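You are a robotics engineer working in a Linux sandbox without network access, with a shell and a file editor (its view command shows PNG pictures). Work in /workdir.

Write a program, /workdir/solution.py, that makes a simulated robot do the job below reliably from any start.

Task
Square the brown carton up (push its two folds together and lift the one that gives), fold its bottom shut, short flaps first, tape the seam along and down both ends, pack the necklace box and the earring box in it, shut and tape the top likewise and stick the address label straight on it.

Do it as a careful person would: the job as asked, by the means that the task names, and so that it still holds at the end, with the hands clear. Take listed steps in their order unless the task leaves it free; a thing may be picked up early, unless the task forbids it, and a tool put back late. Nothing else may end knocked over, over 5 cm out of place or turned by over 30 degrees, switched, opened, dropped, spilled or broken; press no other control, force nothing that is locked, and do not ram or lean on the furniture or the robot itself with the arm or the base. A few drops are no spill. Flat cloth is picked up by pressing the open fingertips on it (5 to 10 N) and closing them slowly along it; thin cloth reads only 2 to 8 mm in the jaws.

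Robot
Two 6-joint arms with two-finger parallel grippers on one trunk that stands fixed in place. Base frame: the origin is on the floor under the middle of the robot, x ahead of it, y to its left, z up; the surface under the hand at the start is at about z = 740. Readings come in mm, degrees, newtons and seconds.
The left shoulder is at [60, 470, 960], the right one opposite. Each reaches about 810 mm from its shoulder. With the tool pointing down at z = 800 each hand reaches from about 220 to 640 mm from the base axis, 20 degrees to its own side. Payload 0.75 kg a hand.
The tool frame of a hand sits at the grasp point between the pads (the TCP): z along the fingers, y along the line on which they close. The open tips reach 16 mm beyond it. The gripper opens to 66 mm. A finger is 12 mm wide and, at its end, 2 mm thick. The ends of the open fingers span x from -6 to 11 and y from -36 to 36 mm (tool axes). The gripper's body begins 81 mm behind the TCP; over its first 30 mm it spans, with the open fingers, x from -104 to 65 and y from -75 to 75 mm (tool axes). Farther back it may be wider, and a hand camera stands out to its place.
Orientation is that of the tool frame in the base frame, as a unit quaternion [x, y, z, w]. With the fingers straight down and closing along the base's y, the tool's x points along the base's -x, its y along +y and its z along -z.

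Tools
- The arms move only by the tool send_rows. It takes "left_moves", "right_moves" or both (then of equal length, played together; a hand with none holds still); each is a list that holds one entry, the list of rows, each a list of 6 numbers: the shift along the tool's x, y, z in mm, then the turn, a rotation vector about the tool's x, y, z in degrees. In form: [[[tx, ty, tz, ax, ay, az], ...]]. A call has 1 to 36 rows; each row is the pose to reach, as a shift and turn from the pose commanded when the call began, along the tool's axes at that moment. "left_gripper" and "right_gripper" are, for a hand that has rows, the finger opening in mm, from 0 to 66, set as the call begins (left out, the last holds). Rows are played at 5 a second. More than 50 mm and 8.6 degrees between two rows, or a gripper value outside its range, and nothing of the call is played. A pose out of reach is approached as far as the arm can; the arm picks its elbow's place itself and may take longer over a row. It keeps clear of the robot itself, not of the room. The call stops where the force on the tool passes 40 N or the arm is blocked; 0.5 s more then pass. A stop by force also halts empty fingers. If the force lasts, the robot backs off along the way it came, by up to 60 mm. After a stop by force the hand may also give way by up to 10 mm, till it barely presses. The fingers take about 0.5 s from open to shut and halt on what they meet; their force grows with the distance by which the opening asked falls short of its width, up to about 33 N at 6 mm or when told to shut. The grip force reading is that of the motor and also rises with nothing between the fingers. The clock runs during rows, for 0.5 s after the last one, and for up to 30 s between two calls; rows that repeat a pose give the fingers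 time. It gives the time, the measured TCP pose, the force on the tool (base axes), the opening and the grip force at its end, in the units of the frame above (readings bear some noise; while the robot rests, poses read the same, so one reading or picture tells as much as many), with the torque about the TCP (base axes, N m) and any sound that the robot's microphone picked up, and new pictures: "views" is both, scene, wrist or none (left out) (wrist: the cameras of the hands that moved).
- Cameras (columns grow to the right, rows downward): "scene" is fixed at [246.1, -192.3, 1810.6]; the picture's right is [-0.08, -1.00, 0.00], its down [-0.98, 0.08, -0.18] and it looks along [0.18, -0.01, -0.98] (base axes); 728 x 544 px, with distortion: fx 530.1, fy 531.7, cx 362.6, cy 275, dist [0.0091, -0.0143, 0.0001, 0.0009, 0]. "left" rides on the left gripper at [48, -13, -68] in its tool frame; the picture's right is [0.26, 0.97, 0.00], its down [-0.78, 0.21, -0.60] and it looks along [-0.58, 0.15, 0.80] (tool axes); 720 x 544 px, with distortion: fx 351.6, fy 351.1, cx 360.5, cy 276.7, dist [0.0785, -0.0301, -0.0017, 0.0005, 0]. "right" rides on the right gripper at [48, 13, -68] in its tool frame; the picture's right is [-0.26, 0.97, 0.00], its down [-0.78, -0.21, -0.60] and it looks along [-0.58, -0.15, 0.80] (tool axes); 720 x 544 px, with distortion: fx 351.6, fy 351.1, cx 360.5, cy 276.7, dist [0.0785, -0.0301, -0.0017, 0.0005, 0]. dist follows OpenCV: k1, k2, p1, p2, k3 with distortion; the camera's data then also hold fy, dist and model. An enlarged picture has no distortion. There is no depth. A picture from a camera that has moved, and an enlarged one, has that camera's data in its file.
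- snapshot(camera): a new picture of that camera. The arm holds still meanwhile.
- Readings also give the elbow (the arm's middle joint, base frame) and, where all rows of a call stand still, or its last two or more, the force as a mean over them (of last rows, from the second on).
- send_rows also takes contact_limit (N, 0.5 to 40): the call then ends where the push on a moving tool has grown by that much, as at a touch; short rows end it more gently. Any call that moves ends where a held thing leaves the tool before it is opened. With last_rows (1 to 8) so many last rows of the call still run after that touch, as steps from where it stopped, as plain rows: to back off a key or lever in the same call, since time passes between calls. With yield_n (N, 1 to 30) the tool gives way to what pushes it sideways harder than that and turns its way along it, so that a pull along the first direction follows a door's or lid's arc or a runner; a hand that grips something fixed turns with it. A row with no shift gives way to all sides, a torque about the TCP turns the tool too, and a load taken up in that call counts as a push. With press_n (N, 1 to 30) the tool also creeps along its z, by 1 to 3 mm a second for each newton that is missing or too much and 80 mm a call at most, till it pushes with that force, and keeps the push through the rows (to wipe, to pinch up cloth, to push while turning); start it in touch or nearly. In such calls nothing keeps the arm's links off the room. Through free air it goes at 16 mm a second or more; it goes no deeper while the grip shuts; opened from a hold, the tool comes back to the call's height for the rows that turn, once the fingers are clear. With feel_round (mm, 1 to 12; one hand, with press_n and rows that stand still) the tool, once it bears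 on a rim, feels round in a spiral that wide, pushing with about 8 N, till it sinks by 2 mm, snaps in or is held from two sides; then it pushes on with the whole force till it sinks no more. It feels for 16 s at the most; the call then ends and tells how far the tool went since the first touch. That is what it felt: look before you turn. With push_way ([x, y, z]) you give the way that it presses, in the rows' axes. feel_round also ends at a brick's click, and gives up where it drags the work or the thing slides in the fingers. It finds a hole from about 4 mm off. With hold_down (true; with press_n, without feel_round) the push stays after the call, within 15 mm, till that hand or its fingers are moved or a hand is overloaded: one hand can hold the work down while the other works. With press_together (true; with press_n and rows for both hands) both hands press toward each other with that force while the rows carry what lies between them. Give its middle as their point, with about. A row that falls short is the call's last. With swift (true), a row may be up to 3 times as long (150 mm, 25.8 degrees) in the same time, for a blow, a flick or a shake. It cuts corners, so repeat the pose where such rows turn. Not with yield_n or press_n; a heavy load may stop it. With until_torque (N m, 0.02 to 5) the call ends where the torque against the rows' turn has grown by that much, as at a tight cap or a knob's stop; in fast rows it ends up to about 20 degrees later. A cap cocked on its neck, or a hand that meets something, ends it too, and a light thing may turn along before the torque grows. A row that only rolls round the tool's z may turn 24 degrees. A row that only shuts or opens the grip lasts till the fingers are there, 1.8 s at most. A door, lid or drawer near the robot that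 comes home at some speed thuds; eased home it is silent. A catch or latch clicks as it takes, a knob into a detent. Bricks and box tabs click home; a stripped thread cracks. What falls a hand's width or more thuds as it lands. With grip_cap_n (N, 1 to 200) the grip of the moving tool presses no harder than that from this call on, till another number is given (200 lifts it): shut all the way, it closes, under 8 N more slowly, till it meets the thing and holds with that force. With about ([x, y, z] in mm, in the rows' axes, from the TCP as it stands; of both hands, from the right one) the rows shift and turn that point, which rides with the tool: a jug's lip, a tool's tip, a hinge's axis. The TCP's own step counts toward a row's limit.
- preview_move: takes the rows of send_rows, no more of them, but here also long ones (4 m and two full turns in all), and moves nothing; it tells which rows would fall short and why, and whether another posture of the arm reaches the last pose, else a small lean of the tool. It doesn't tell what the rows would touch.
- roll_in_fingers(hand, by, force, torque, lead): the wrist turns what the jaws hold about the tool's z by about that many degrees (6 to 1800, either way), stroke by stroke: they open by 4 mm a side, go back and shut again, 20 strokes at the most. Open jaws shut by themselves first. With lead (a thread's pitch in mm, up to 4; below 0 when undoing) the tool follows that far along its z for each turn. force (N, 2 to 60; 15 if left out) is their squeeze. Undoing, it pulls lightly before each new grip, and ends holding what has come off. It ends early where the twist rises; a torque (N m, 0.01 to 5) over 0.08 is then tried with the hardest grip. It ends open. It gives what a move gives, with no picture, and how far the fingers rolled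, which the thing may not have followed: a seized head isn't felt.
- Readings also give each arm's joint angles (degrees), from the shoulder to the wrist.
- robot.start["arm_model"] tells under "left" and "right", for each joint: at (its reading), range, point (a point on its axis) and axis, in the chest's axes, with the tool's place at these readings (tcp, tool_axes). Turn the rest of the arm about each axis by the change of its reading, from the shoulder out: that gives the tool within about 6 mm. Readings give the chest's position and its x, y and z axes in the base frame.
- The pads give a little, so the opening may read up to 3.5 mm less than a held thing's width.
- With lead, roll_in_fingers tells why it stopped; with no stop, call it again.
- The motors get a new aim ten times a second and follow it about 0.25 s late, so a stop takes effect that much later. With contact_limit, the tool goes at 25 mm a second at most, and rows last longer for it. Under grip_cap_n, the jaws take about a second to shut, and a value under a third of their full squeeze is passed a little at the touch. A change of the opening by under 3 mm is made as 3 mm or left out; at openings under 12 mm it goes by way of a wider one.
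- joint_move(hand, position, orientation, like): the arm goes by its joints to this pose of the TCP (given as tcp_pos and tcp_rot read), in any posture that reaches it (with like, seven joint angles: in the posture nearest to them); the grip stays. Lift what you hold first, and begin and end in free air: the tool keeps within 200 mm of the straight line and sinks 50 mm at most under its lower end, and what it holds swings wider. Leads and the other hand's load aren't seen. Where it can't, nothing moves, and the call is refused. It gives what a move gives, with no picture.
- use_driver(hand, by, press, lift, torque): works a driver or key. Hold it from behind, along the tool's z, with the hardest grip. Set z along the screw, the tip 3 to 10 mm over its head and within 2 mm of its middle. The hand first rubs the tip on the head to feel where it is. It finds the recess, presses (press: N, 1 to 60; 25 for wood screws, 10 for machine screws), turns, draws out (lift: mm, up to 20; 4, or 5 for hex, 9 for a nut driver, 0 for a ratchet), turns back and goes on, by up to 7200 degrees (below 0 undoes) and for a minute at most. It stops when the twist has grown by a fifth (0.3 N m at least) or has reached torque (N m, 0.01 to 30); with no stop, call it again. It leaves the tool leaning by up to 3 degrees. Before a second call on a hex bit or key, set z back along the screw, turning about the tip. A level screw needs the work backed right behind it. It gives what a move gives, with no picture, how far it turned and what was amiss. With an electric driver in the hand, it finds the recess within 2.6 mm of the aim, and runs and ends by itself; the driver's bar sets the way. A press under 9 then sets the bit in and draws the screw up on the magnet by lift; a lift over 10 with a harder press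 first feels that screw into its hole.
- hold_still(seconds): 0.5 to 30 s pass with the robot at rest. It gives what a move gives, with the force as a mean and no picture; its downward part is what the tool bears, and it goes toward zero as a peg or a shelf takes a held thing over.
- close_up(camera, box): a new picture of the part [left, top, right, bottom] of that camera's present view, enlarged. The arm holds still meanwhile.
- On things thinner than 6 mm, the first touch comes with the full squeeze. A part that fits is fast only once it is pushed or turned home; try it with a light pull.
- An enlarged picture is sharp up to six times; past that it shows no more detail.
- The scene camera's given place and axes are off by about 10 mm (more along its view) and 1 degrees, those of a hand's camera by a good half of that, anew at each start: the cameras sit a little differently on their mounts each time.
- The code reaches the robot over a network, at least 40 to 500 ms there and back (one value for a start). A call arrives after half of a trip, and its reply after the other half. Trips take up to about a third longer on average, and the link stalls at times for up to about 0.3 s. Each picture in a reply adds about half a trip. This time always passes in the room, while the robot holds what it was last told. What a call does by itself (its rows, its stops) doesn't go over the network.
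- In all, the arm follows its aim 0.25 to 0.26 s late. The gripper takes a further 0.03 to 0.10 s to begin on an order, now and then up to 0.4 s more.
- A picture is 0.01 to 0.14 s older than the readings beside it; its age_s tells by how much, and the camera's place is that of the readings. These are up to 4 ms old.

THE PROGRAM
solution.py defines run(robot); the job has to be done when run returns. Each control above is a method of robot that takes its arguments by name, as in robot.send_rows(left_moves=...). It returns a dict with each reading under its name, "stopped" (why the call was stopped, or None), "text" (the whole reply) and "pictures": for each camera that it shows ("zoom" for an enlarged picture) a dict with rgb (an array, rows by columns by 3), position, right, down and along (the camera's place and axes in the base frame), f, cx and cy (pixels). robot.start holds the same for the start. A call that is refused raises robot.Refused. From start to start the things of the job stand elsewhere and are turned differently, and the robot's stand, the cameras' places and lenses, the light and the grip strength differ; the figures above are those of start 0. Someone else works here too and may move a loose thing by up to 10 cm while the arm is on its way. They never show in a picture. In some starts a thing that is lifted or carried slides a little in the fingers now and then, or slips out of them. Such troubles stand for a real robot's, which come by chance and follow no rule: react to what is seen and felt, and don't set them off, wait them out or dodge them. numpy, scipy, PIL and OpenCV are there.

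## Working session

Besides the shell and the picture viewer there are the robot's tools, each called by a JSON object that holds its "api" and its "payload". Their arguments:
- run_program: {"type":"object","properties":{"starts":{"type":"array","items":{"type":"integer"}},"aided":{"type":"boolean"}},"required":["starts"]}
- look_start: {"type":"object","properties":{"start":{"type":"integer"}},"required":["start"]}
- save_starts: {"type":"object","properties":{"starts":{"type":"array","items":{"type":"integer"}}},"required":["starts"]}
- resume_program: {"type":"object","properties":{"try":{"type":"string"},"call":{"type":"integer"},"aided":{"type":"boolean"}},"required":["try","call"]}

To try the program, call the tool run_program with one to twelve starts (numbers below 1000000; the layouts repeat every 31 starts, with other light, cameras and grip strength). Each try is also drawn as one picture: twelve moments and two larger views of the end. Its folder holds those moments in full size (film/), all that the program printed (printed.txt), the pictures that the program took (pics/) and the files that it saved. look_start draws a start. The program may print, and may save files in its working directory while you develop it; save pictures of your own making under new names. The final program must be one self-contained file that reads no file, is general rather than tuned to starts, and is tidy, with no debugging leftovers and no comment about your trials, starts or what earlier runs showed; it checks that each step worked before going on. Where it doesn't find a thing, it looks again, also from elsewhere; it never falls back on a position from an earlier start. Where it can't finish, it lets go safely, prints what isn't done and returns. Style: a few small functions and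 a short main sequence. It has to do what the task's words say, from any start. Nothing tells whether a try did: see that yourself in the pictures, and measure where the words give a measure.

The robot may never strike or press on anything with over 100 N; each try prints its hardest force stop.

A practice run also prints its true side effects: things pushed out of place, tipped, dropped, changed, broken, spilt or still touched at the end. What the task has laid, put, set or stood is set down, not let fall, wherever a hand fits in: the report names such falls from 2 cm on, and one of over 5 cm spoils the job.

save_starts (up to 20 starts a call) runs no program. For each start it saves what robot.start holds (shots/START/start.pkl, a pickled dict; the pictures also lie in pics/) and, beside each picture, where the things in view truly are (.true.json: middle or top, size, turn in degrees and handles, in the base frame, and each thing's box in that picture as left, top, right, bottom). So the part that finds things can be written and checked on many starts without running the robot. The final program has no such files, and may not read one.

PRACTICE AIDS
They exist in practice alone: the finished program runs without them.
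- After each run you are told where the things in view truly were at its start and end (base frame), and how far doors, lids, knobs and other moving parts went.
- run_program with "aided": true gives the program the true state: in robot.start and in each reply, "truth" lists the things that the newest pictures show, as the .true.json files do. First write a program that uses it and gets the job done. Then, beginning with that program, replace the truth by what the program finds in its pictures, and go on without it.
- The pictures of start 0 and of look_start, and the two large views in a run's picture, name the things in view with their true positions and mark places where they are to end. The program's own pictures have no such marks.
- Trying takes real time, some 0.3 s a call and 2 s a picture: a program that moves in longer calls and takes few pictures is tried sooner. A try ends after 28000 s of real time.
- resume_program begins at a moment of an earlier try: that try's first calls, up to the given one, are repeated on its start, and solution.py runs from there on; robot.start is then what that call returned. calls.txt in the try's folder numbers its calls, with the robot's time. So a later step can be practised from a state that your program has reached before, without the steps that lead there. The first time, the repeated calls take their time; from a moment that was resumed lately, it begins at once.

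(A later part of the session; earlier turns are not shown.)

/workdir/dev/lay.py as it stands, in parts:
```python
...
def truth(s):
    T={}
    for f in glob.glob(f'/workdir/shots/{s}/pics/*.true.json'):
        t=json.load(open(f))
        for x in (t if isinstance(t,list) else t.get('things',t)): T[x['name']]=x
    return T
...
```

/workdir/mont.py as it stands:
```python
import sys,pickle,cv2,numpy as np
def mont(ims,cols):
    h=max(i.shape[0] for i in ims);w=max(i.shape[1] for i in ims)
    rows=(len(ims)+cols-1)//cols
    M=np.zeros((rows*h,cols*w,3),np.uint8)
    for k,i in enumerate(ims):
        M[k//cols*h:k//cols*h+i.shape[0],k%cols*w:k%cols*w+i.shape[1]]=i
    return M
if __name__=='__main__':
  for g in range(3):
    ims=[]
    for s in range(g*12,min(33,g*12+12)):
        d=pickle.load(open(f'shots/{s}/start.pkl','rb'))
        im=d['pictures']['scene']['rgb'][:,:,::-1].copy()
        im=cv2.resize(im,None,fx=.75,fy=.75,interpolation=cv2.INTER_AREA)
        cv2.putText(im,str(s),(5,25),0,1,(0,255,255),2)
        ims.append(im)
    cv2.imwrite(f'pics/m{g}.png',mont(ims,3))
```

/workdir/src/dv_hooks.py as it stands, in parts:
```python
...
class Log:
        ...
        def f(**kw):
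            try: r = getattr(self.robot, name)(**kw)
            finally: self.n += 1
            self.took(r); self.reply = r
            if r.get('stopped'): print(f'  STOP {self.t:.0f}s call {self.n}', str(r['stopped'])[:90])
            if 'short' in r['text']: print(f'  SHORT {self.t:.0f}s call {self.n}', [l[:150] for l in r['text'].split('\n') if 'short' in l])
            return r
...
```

```bash
cd /workdir; cat dev/lay.py; cat summ.py; sed -n '/^def dev_room/,$p' dev/col.py | head -30; ls shots | head -50 | tr '\n' ' '; ls shots/7 shots/7/pics; cat shots/7/pics/*scene*.true.json | head -60 | tr -d ' \n'
```

```text
import json,glob,numpy as np,cv2,sys
sys.path.insert(0,'/workdir')
from mont import mont
def truth(s):
    T={}
    for f in glob.glob(f'/workdir/shots/{s}/pics/*.true.json'):
        t=json.load(open(f))
        for x in (t if isinstance(t,list) else t.get('things',t)): T[x['name']]=x
    return T
def rect(c,yaw,x0,x1,y0,y1):
    a=np.radians(yaw); R=np.array([[np.cos(a),-np.sin(a)],[np.sin(a),np.cos(a)]])
    return np.array([[x0,y0],[x1,y0],[x1,y1],[x0,y1]])@R.T+np.array(c[:2])
if __name__=='__main__':
  ims=[];S=.24
  px=lambda P:np.round(np.column_stack([(420-P[:,1])*S,(880-P[:,0])*S])).astype(np.int32)
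  for s in range(31):
    T=truth(s); im=np.full((int(720*S),int(1120*S),3),255,np.uint8)
    for y in range(-600,401,200): cv2.polylines(im,[px(np.array([[160,y],[880,y]]))],0,(150,150,150) if y==0 else (225,225,225))
    for x in (200,400,600,800): cv2.polylines(im,[px(np.array([[x,-700],[x,420]]))],0,(225,225,225))
    for n,t in T.items():
        if n=='brown carton': cv2.polylines(im,[px(rect(t['centre'],t['yaw'],-105,255,-125,125))],1,(0,100,180),1)
        elif 'carton' in n and 'leaflet' not in n: continue
        elif 'size' in t and 'centre' in t:
            w,l=t['size'][0]/2,t['size'][1]/2
            col={'necklace box':(150,150,0),'earring box':(200,100,255),'tape gun':(0,0,255),'address label':(0,180,0)}.get(n,(60,60,60))
            cv2.polylines(im,[px(rect(t['centre'],t['yaw'],-w,w,-l,l))],1,col,1)
    cv2.putText(im,str(s),(3,14),0,.5,(0,0,0),1); cv2.rectangle(im,(0,0),im.shape[1::-1],(0,0,0)); ims.append(im)
  cv2.imwrite('/workdir/pics/a.png',mont(ims,6))
import json,pickle,sys
for s in range(33):
    th={}
    for c in ['scene','left','right']:
        for t in json.load(open(f'shots/{s}/pics/000_{c}.true.json'))['things']:
            th.setdefault(t['name'],t)
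    d=pickle.load(open(f'shots/{s}/start.pkl','rb'))
    print('==',s,d['left_tcp_pos'],d['right_tcp_pos'],d['chest position'], d['pictures']['scene']['position'])
    for n,t in th.items():
        if 'flap' in n: continue
        print('   ',n,t.get('centre',t.get('top')),t.get('size'),t.get('yaw'),t.get('pivot',''),t.get('now',''))
def dev_room(truth):
    room = [span((250, -700, 660), (1100, 1000, 740)), span((-400, -650, 633), (175, 650, 835))]
    for n in ('necklace box', 'earring box', 'label feeder', 'red tape gun'):
        if n in truth: t = truth[n]; room.append(Box(t['centre'], rz(t['yaw']), t['size']))
    if 'carton leaflet' in truth:
        t = truth['carton leaflet']; o, B = board_frame(np.array(t['centre']), t['yaw']+90); room.append(Box(o, B, (420, 301, 10)))
    return room
TRUTH7 = {'necklace box': dict(centre=[426, 289, 755], size=[50, 120, 30], yaw=180), 'earring box': dict(centre=[341, 282, 757], size=[50, 70, 34], yaw=-69),
          'label feeder': dict(centre=[533, 206, 777], size=[120, 118, 75], yaw=-122), 'red tape gun': dict(centre=[424, -465, 769], size=[307, 125, 58], yaw=16),
          'carton leaflet': dict(centre=[731, -118, 873], yaw=-83)}
def over(yaw): return rz(yaw)@DOWN
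0 1 10 11 12 13 14 15 16 17 18 19 2 20 21 22 23 24 25 26 27 28 29 3 30 31 32 4 5 6 7 8 9 shots/7:
pics
start.pkl

shots/7/pics:
000_left.json
000_left.png
000_left.true.json
000_right.json
000_right.png
000_right.true.json
000_scene.json
000_scene.png
000_scene.true.json
{"time_s":0.0,"things":[{"name":"browncarton","centre":[415.0,-60.0,742.0],"size":[210.0,101.0,4.0],"yaw":-89.0,"tilt":0,"foot_top_z":[740.0,743.0]},{"name":"necklacebox","centre":[366.0,119.0,755.0],"size":[50.0,120.0,30.0],"yaw":-120.0,"tilt":0,"foot_top_z":[740.0,770.0],"box":[313,265,321,286]},{"name":"browncartoninside","top":[371.0,-61.0,818.0],"size":[198.0,138.0],"yaw":-89.0},{"name":"earringbox","centre":[341.0,282.0,757.0],"size":[50.0,70.0,34.0],"yaw":-69.0,"tilt":0,"foot_top_z":[740.0,774.0],"box":[195,192,243,240]},{"name":"addresslabel","centre":[501.0,226.0,815.0],"size":[60.0,90.0,0.0],"yaw":-122.0,"tilt":0,"foot_top_z":[814.0,816.0],"box":[279,156,334,190]},{"name":"labelfeeder","centre":[533.0,206.0,777.0],"size":[120.0,118.0,75.0],"yaw":-122.0,"tilt":0,"foot_top_z":[740.0,815.0],"box":[292,141,365,223]},{"name":"browncartonleftbottomflap","centre":[330.0,-32.0,748.0],"handles":[[301.0,-57.0,749.0]],"moves":"turns","axis":[0.02,-1.0,0.03],"pivot":[368.0,-31.0,748.0],"now":0.0,"shut_open":[90.0,0.0],"box":[287,309,367,401]},{"name":"browncartonfrontbottomflap","centre":[327.0,-62.0,742.0],"handles":[[296.0,-29.0,742.0]],"moves":"turns","axis":[-0.02,1.0,0.0],"pivot":[365.0,-61.0,742.0],"now":0.0,"shut_open":[90.0,0.0],"box":[300,364,367,434]},{"name":"browncartonleftwall","centre":[415.0,-30.0,748.0],"moves":"turns","axis":[-1.0,-0.02,0.0],"pivot":[417.0,-105.0,749.0],"now":2.0,"shut_open":[90.0,0.0],"box":[311,275,411,372]},{"name":"browncartonbackbottomflap","centre":[330.0,-212.0,751.0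],"handles":[[301.0,-247.0,751.0]],"moves":"turns","axis":[0.02,-1.0,0.0],"pivot":[368.0,-211.0,751.0],"now":0.0,"shut_open":[90.0,0.0],"box":[332,375,457,512]},{"name":"browncartonbackwall","centre":[419.0,-210.0,751.0],"moves":"turns","axis":[-1.0,-0.02,0.0],"pivot":[421.0,-315.0,749.0],"now":178.0,"shut_open":[90.0,0.0],"box":[367,335,505,479]},{"name":"browncartonlefttopflap","centre":[500.0,-28.0,748.0],"handles":[[529.0,-27.0,748.0]],"moves":"turns","axis":[-0.02,1.0,-0.03],"pivot":[461.0,-29.0,748.0],"now":0.0,"shut_open":[90.0,0.0],"box":[355,251,443,335]},{"name":"browncartonfronttopflap","centre":[504.0,-58.0,742.0],"handles":[[534.0,-57.0,742.0]],"moves":"turns","axis":[0.02,-1.0,0.0],"pivot":[466.0,-59.0,742.0],"now":0.0,"shut_open":[90.0,0.0],"box":[388,251,446,336]},{"name":"browncartonbacktopflap","centre":[508.0,-208.0,751.0],"handles":[[538.0,-207.0,751.0]],"moves":"turns","axis":[-0.02,1.0,0.0],"pivot":[470.0,-209.0,751.0],"now":0.0,"shut_open":[90.0,0.0],"box":[415,308,537,432]},{"name":"duster","centre":[336.0,502.0,760.0],"corners":[[292.0,544.0,763.0],[285.0,430.0,746.0],[390.0,440.0,741.0],[392.0,612.0,741.0]],"top_z":809.0,"own_corners":[[322.0,521.0,741.0],[285.0,430.0,746.0],[390.0,440.0,741.0],[392.0,612.0,741.0]],"lies_open":0.18,"box":[120,95,192,183]}]}
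```

View /workdir/start0/pics/000_scene.png

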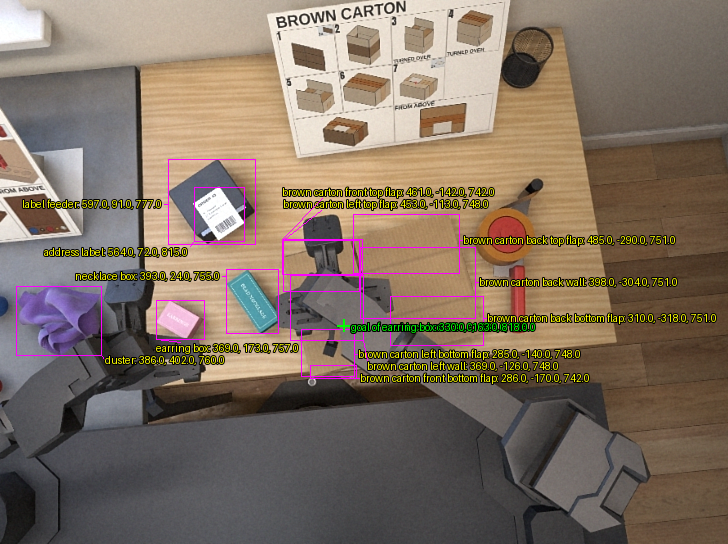

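```bash
cd /workdir; python3 dev/lay.py; python3 - <<'E'
import sys; sys.path.insert(0,'/workdir/dev')
from lay import truth
for s in range(31):
    T=truth(s); f=lambda n:(T[n]['centre'][:2],T[n].get('yaw')) if n in T else None
    g=lambda n:'%4d %4d %4d'%(*T[n]['centre'][:2],T[n].get('yaw',0)) if n in T else '      -       '
    print('%2d'%s,'C',g('brown carton'),'|N',g('necklace box'),'|E',g('earring box'),'|L',g('address label'),'|G',g('red tape gun'),'|F',g('carton leaflet'),'|D',g('duster')[:9])
E
```

```text
 0 C  374 -156  -81 |N  393   24  120 |E  369  173  145 |L  564   72  -60 |G       -        |F       -        |D  386  402
 1 C  491  -74  -79 |N  311  116  -21 |E  447  111    6 |L  578  132  -65 |G  435 -432   17 |F       -        |D  386  452
 2 C  422 -101  -68 |N  459  116  -53 |E  323  170  135 |L  605  146  -63 |G       -        |F       -        |D       -  
 3 C  462 -119  -68 |N  415   78 -114 |E  337  200 -150 |L  602   91  -80 |G       -        |F       -        |D  386  402
 4 C  374 -121  -64 |N  346   95 -117 |E  353  212   83 |L  524  168  -75 |G       -        |F  764 -111  -86 |D  386  452
 5 C  398 -178   -6 |N  366   75  -66 |E  459  254  141 |L  482  121  -94 |G       -        |F       -        |D  386  452
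 6 C  396  -50  -96 |N  390  144 -115 |E  321  291  157 |L  574  155  -82 |G       -        |F       -        |D  386  452
 7 C  415  -60  -89 |N  366  119 -120 |E  341  282  -69 |L  501  226 -122 |G       -        |F       -        |D  336  502
 8 C  429 -135  -93 |N  293   44  175 |E  383   49 -175 |L  477  121 -114 |G  486 -464    2 |F  792 -149  -86 |D       -  
 9 C  569 -182 -143 |N  382  223  133 |E  421   62  -75 |L  602   90  -97 |G       -        |F       -        |D  436  402
10 C  427  -13  -81 |N  441  190  -86 |E  377  291   92 |L  616  221 -117 |G       -        |F       -        |D  435  502
11 C  473  -54  -85 |N  465  184   28 |E  421  330  130 |L  647  123  -95 |G       -        |F       -        |D       -  
12 C  502 -131 -117 |N  397  148  124 |E  541  213  -92 |L  605   92  -95 |G       -        |F       -        |D  435  452
13 C  427 -158  -87 |N  468   36  142 |E  361  168   55 |L  573  146  -88 |G       -        |F       -        |D  436  402
14 C  458  -38 -120 |N  335  193   54 |E  455  223 -102 |L  552  175  -69 |G       -        |F       -        |D  386  452
15 C  401  -67  -97 |N  377  185 -130 |E  332  294  110 |L  520  235  -89 |G       -        |F       -        |D  336  502
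16 C  406  -79  -67 |N  359  101   90 |E  500  202 -149 |L  607  109  -55 |G       -        |F       -        |D  436  502
17 C  387 -117  -78 |N  365   91  -97 |E  361  182  154 |L  528  178  -67 |G  483 -457    9 |F       -        |D  386  452
18 C  428 -113  -77 |N  367  114  -56 |E  441  235   74 |L  552  115  -76 |G       -        |F       -        |D  385  452
19 C  422 -102  -84 |N  368  105  -17 |E  487  103  -18 |L  574  158  -79 |G  484 -421   -1 |F       -        |D  436  452
20 C  513 -197 -113 |N  476   27   25 |E  358  181 -101 |L  612  126  -77 |G       -        |F       -        |D  436  402
21 C  447 -250  -85 |N  397  -26   73 |E  521  131  166 |L  522  -11 -103 |G       -        |F       -        |D       -  
22 C  441  -93 -120 |N  350  136 -107 |E  451  307   72 |L  568  312 -124 |G       -        |F       -        |D  386  552
23 C  507 -187  -67 |N  412    1  -97 |E  360  125  144 |L  542   64  -92 |G  569 -560    5 |F       -        |D       -  
24 C  406  -10  -68 |N  398  215   90 |E  417  301 -179 |L  543  224  -76 |G       -        |F       -        |D  386  502
25 C  367  -68  -68 |N  388  177  -49 |E  313  322   32 |L  551  129 -102 |G       -        |F       -        |D       -  
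26 C  424  -93  -71 |N  471  117   -5 |E  377  137  -53 |L  573  122  -76 |G       -        |F       -        |D  436  402
27 C  416  -67  -83 |N  344  121  130 |E  309  247  113 |L  514  252 -120 |G       -        |F  697  -99  -81 |D  385  552
28 C  405  -78  -81 |N  316  142  155 |E  445  137  -52 |L  586  148  -69 |G  457 -449    7 |F       -        |D  386  452
29 C  471  -64  -99 |N  466  141 -157 |E  449  306  -95 |L  591  161  -63 |G       -        |F       -        |D       -  
30 C  423 -121  -80 |N  436  101   70 |E  419  248   75 |L  538  160  -90 |G       -        |F       -        |D  386  452
```

View /workdir/pics/a.png

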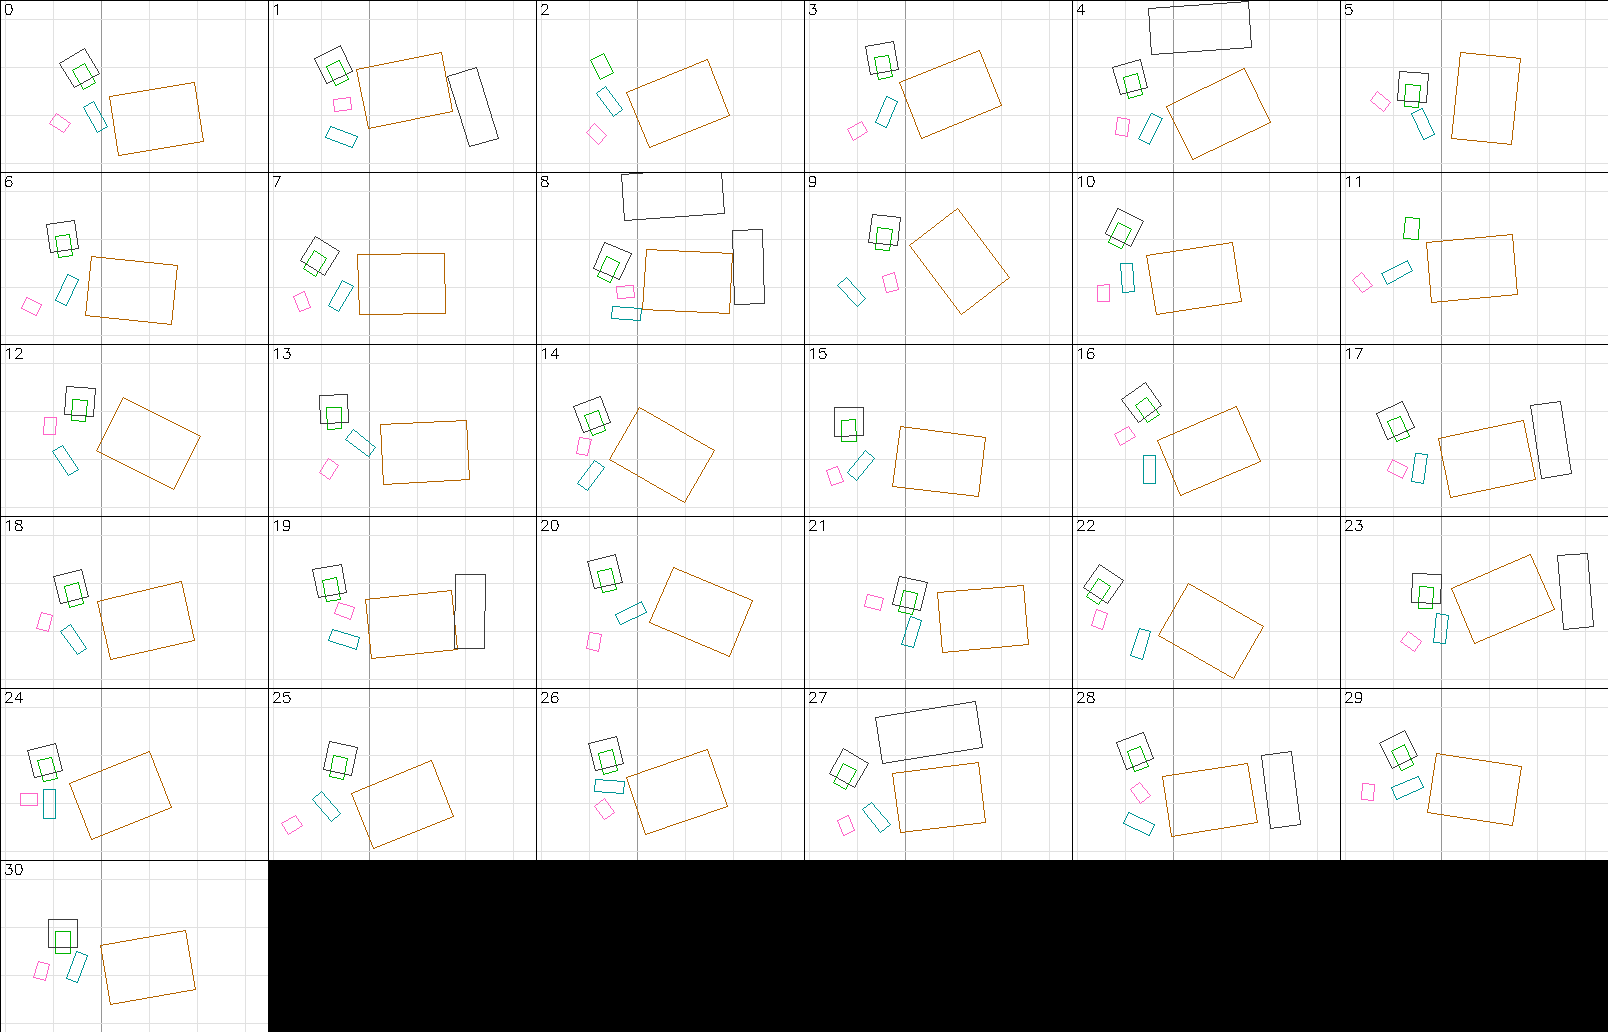

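```bash
cd /workdir; python3 - <<'E'
import pickle,numpy as np
print([tuple(int(v) for v in pickle.load(open(f'shots/{s}/start.pkl','rb'))['pictures']['scene']['position']) for s in range(33)])
E
ls runs | tail -22 | tr '\n' ' '; for r in 055 056 057 063 064 065 067 069 070; do echo $r $(ls runs/${r}_start7/pics | grep -v scene | grep -v zoom| tr '\n' ' '); done; grep -h -o "[Hh]eard[^\n]*" -r runs/072_start7/*.txt runs/083_start7/*.txt | head; grep -n "heard" dev/lib*.py
```

```text
[(246, -192, 1810), (110, -482, 2056), (213, 181, 1696), (323, -351, 1705), (97, 85, 2030), (89, 37, 1721), (243, 198, 1725), (208, -287, 1691), (281, -58, 1751), (339, 206, 1752), (275, 195, 1701), (208, 353, 2092), (317, -310, 1705), (350, -112, 1723), (201, 12, 1766), (-161, 963, 2049), (360, -350, 1723), (221, -68, 1767), (297, -90, 1777), (290, -91, 1749), (305, -95, 1743), (342, -122, 1741), (318, -217, 1742), (261, -12, 1710), (41, -87, 2050), (290, 212, 1777), (278, 39, 1752), (173, 20, 1732), (225, 67, 1770), (205, -43, 2065), (219, 227, 1687), (164, -197, 1792), (191, -100, 1776)]
073_start7 074_start7 075_start7 076_start7 077_start7 078_start7 079_start7 080_start7 081_start7 082_start7 083_start7 084_start7 085_start7 086_start7 087_start1 087_start11 087_start15 087_start21 087_start22 087_start27 087_start5 087_start9 055 233_left.json 233_left.png 234_right.json 234_right.png
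056 237_right.json 237_right.png
057 278_left.json 278_left.png
063
064 233_right.json 233_right.png
065 214_right.json 214_right.png
067
069
070
heard': 'rip, rip'}
heard': 'rip'}
heard': 'rip, rip, rip, rip'}
heard': 's
heard': 'thud'}
heard': 'rip'}
heard': 'rip, rip'}
heard': 'rip'}
heard': 'rip, rip, s
heard': 's
```

```bash
cd /workdir; python3 - <<'E'
import cv2,sys
from mont import mont
fs=['runs/056_start7/pics/237_right.png','runs/065_start7/pics/214_right.png','runs/087_start15/pics/'+sorted(f for f in __import__('os').listdir('runs/087_start15/pics') if f.endswith('scene.png'))[-1]]
cv2.imwrite('pics/a.png',mont([cv2.resize(cv2.imread(f),None,fx=.7,fy=.7,interpolation=cv2.INTER_AREA) for f in fs],3))
E
ls runs/087_start15/; head -c 600 runs/072_start7/calls.txt; grep -m3 -n "rip" runs/072_start7/calls.txt | cut -c1-300
```

```text
cal.pkl
calls.txt
film
film.png
pics
printed.txt
solution.py
views.pkl
1 1.0 s joint_move
2 1.9 s joint_move
3 7.6 s send_rows
4 12.2 s send_rows
5 12.4 s snapshot
6 15.9 s send_rows
7 16.1 s snapshot
8 23.2 s send_rows
9 23.4 s snapshot
10 34.1 s send_rows
11 36.4 s send_rows
12 36.6 s snapshot
13 46.0 s send_rows
14 48.3 s send_rows
15 48.6 s snapshot
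16 53.9 s send_rows
17 54.2 s snapshot
18 61.2 s send_rows
19 66.0 s send_rows
20 66.3 s snapshot
21 71.9 s send_rows
22 72.1 s snapshot
23 77.8 s send_rows
24 78.1 s snapshot
25 83.7 s send_rows
26 84.0 s snapshot
27 91.2 s send_rows
28 91.4 s snapshot
29 99.4 s send_rows
30 99.7 s snapshot
31 100.1 s close_up
32
```

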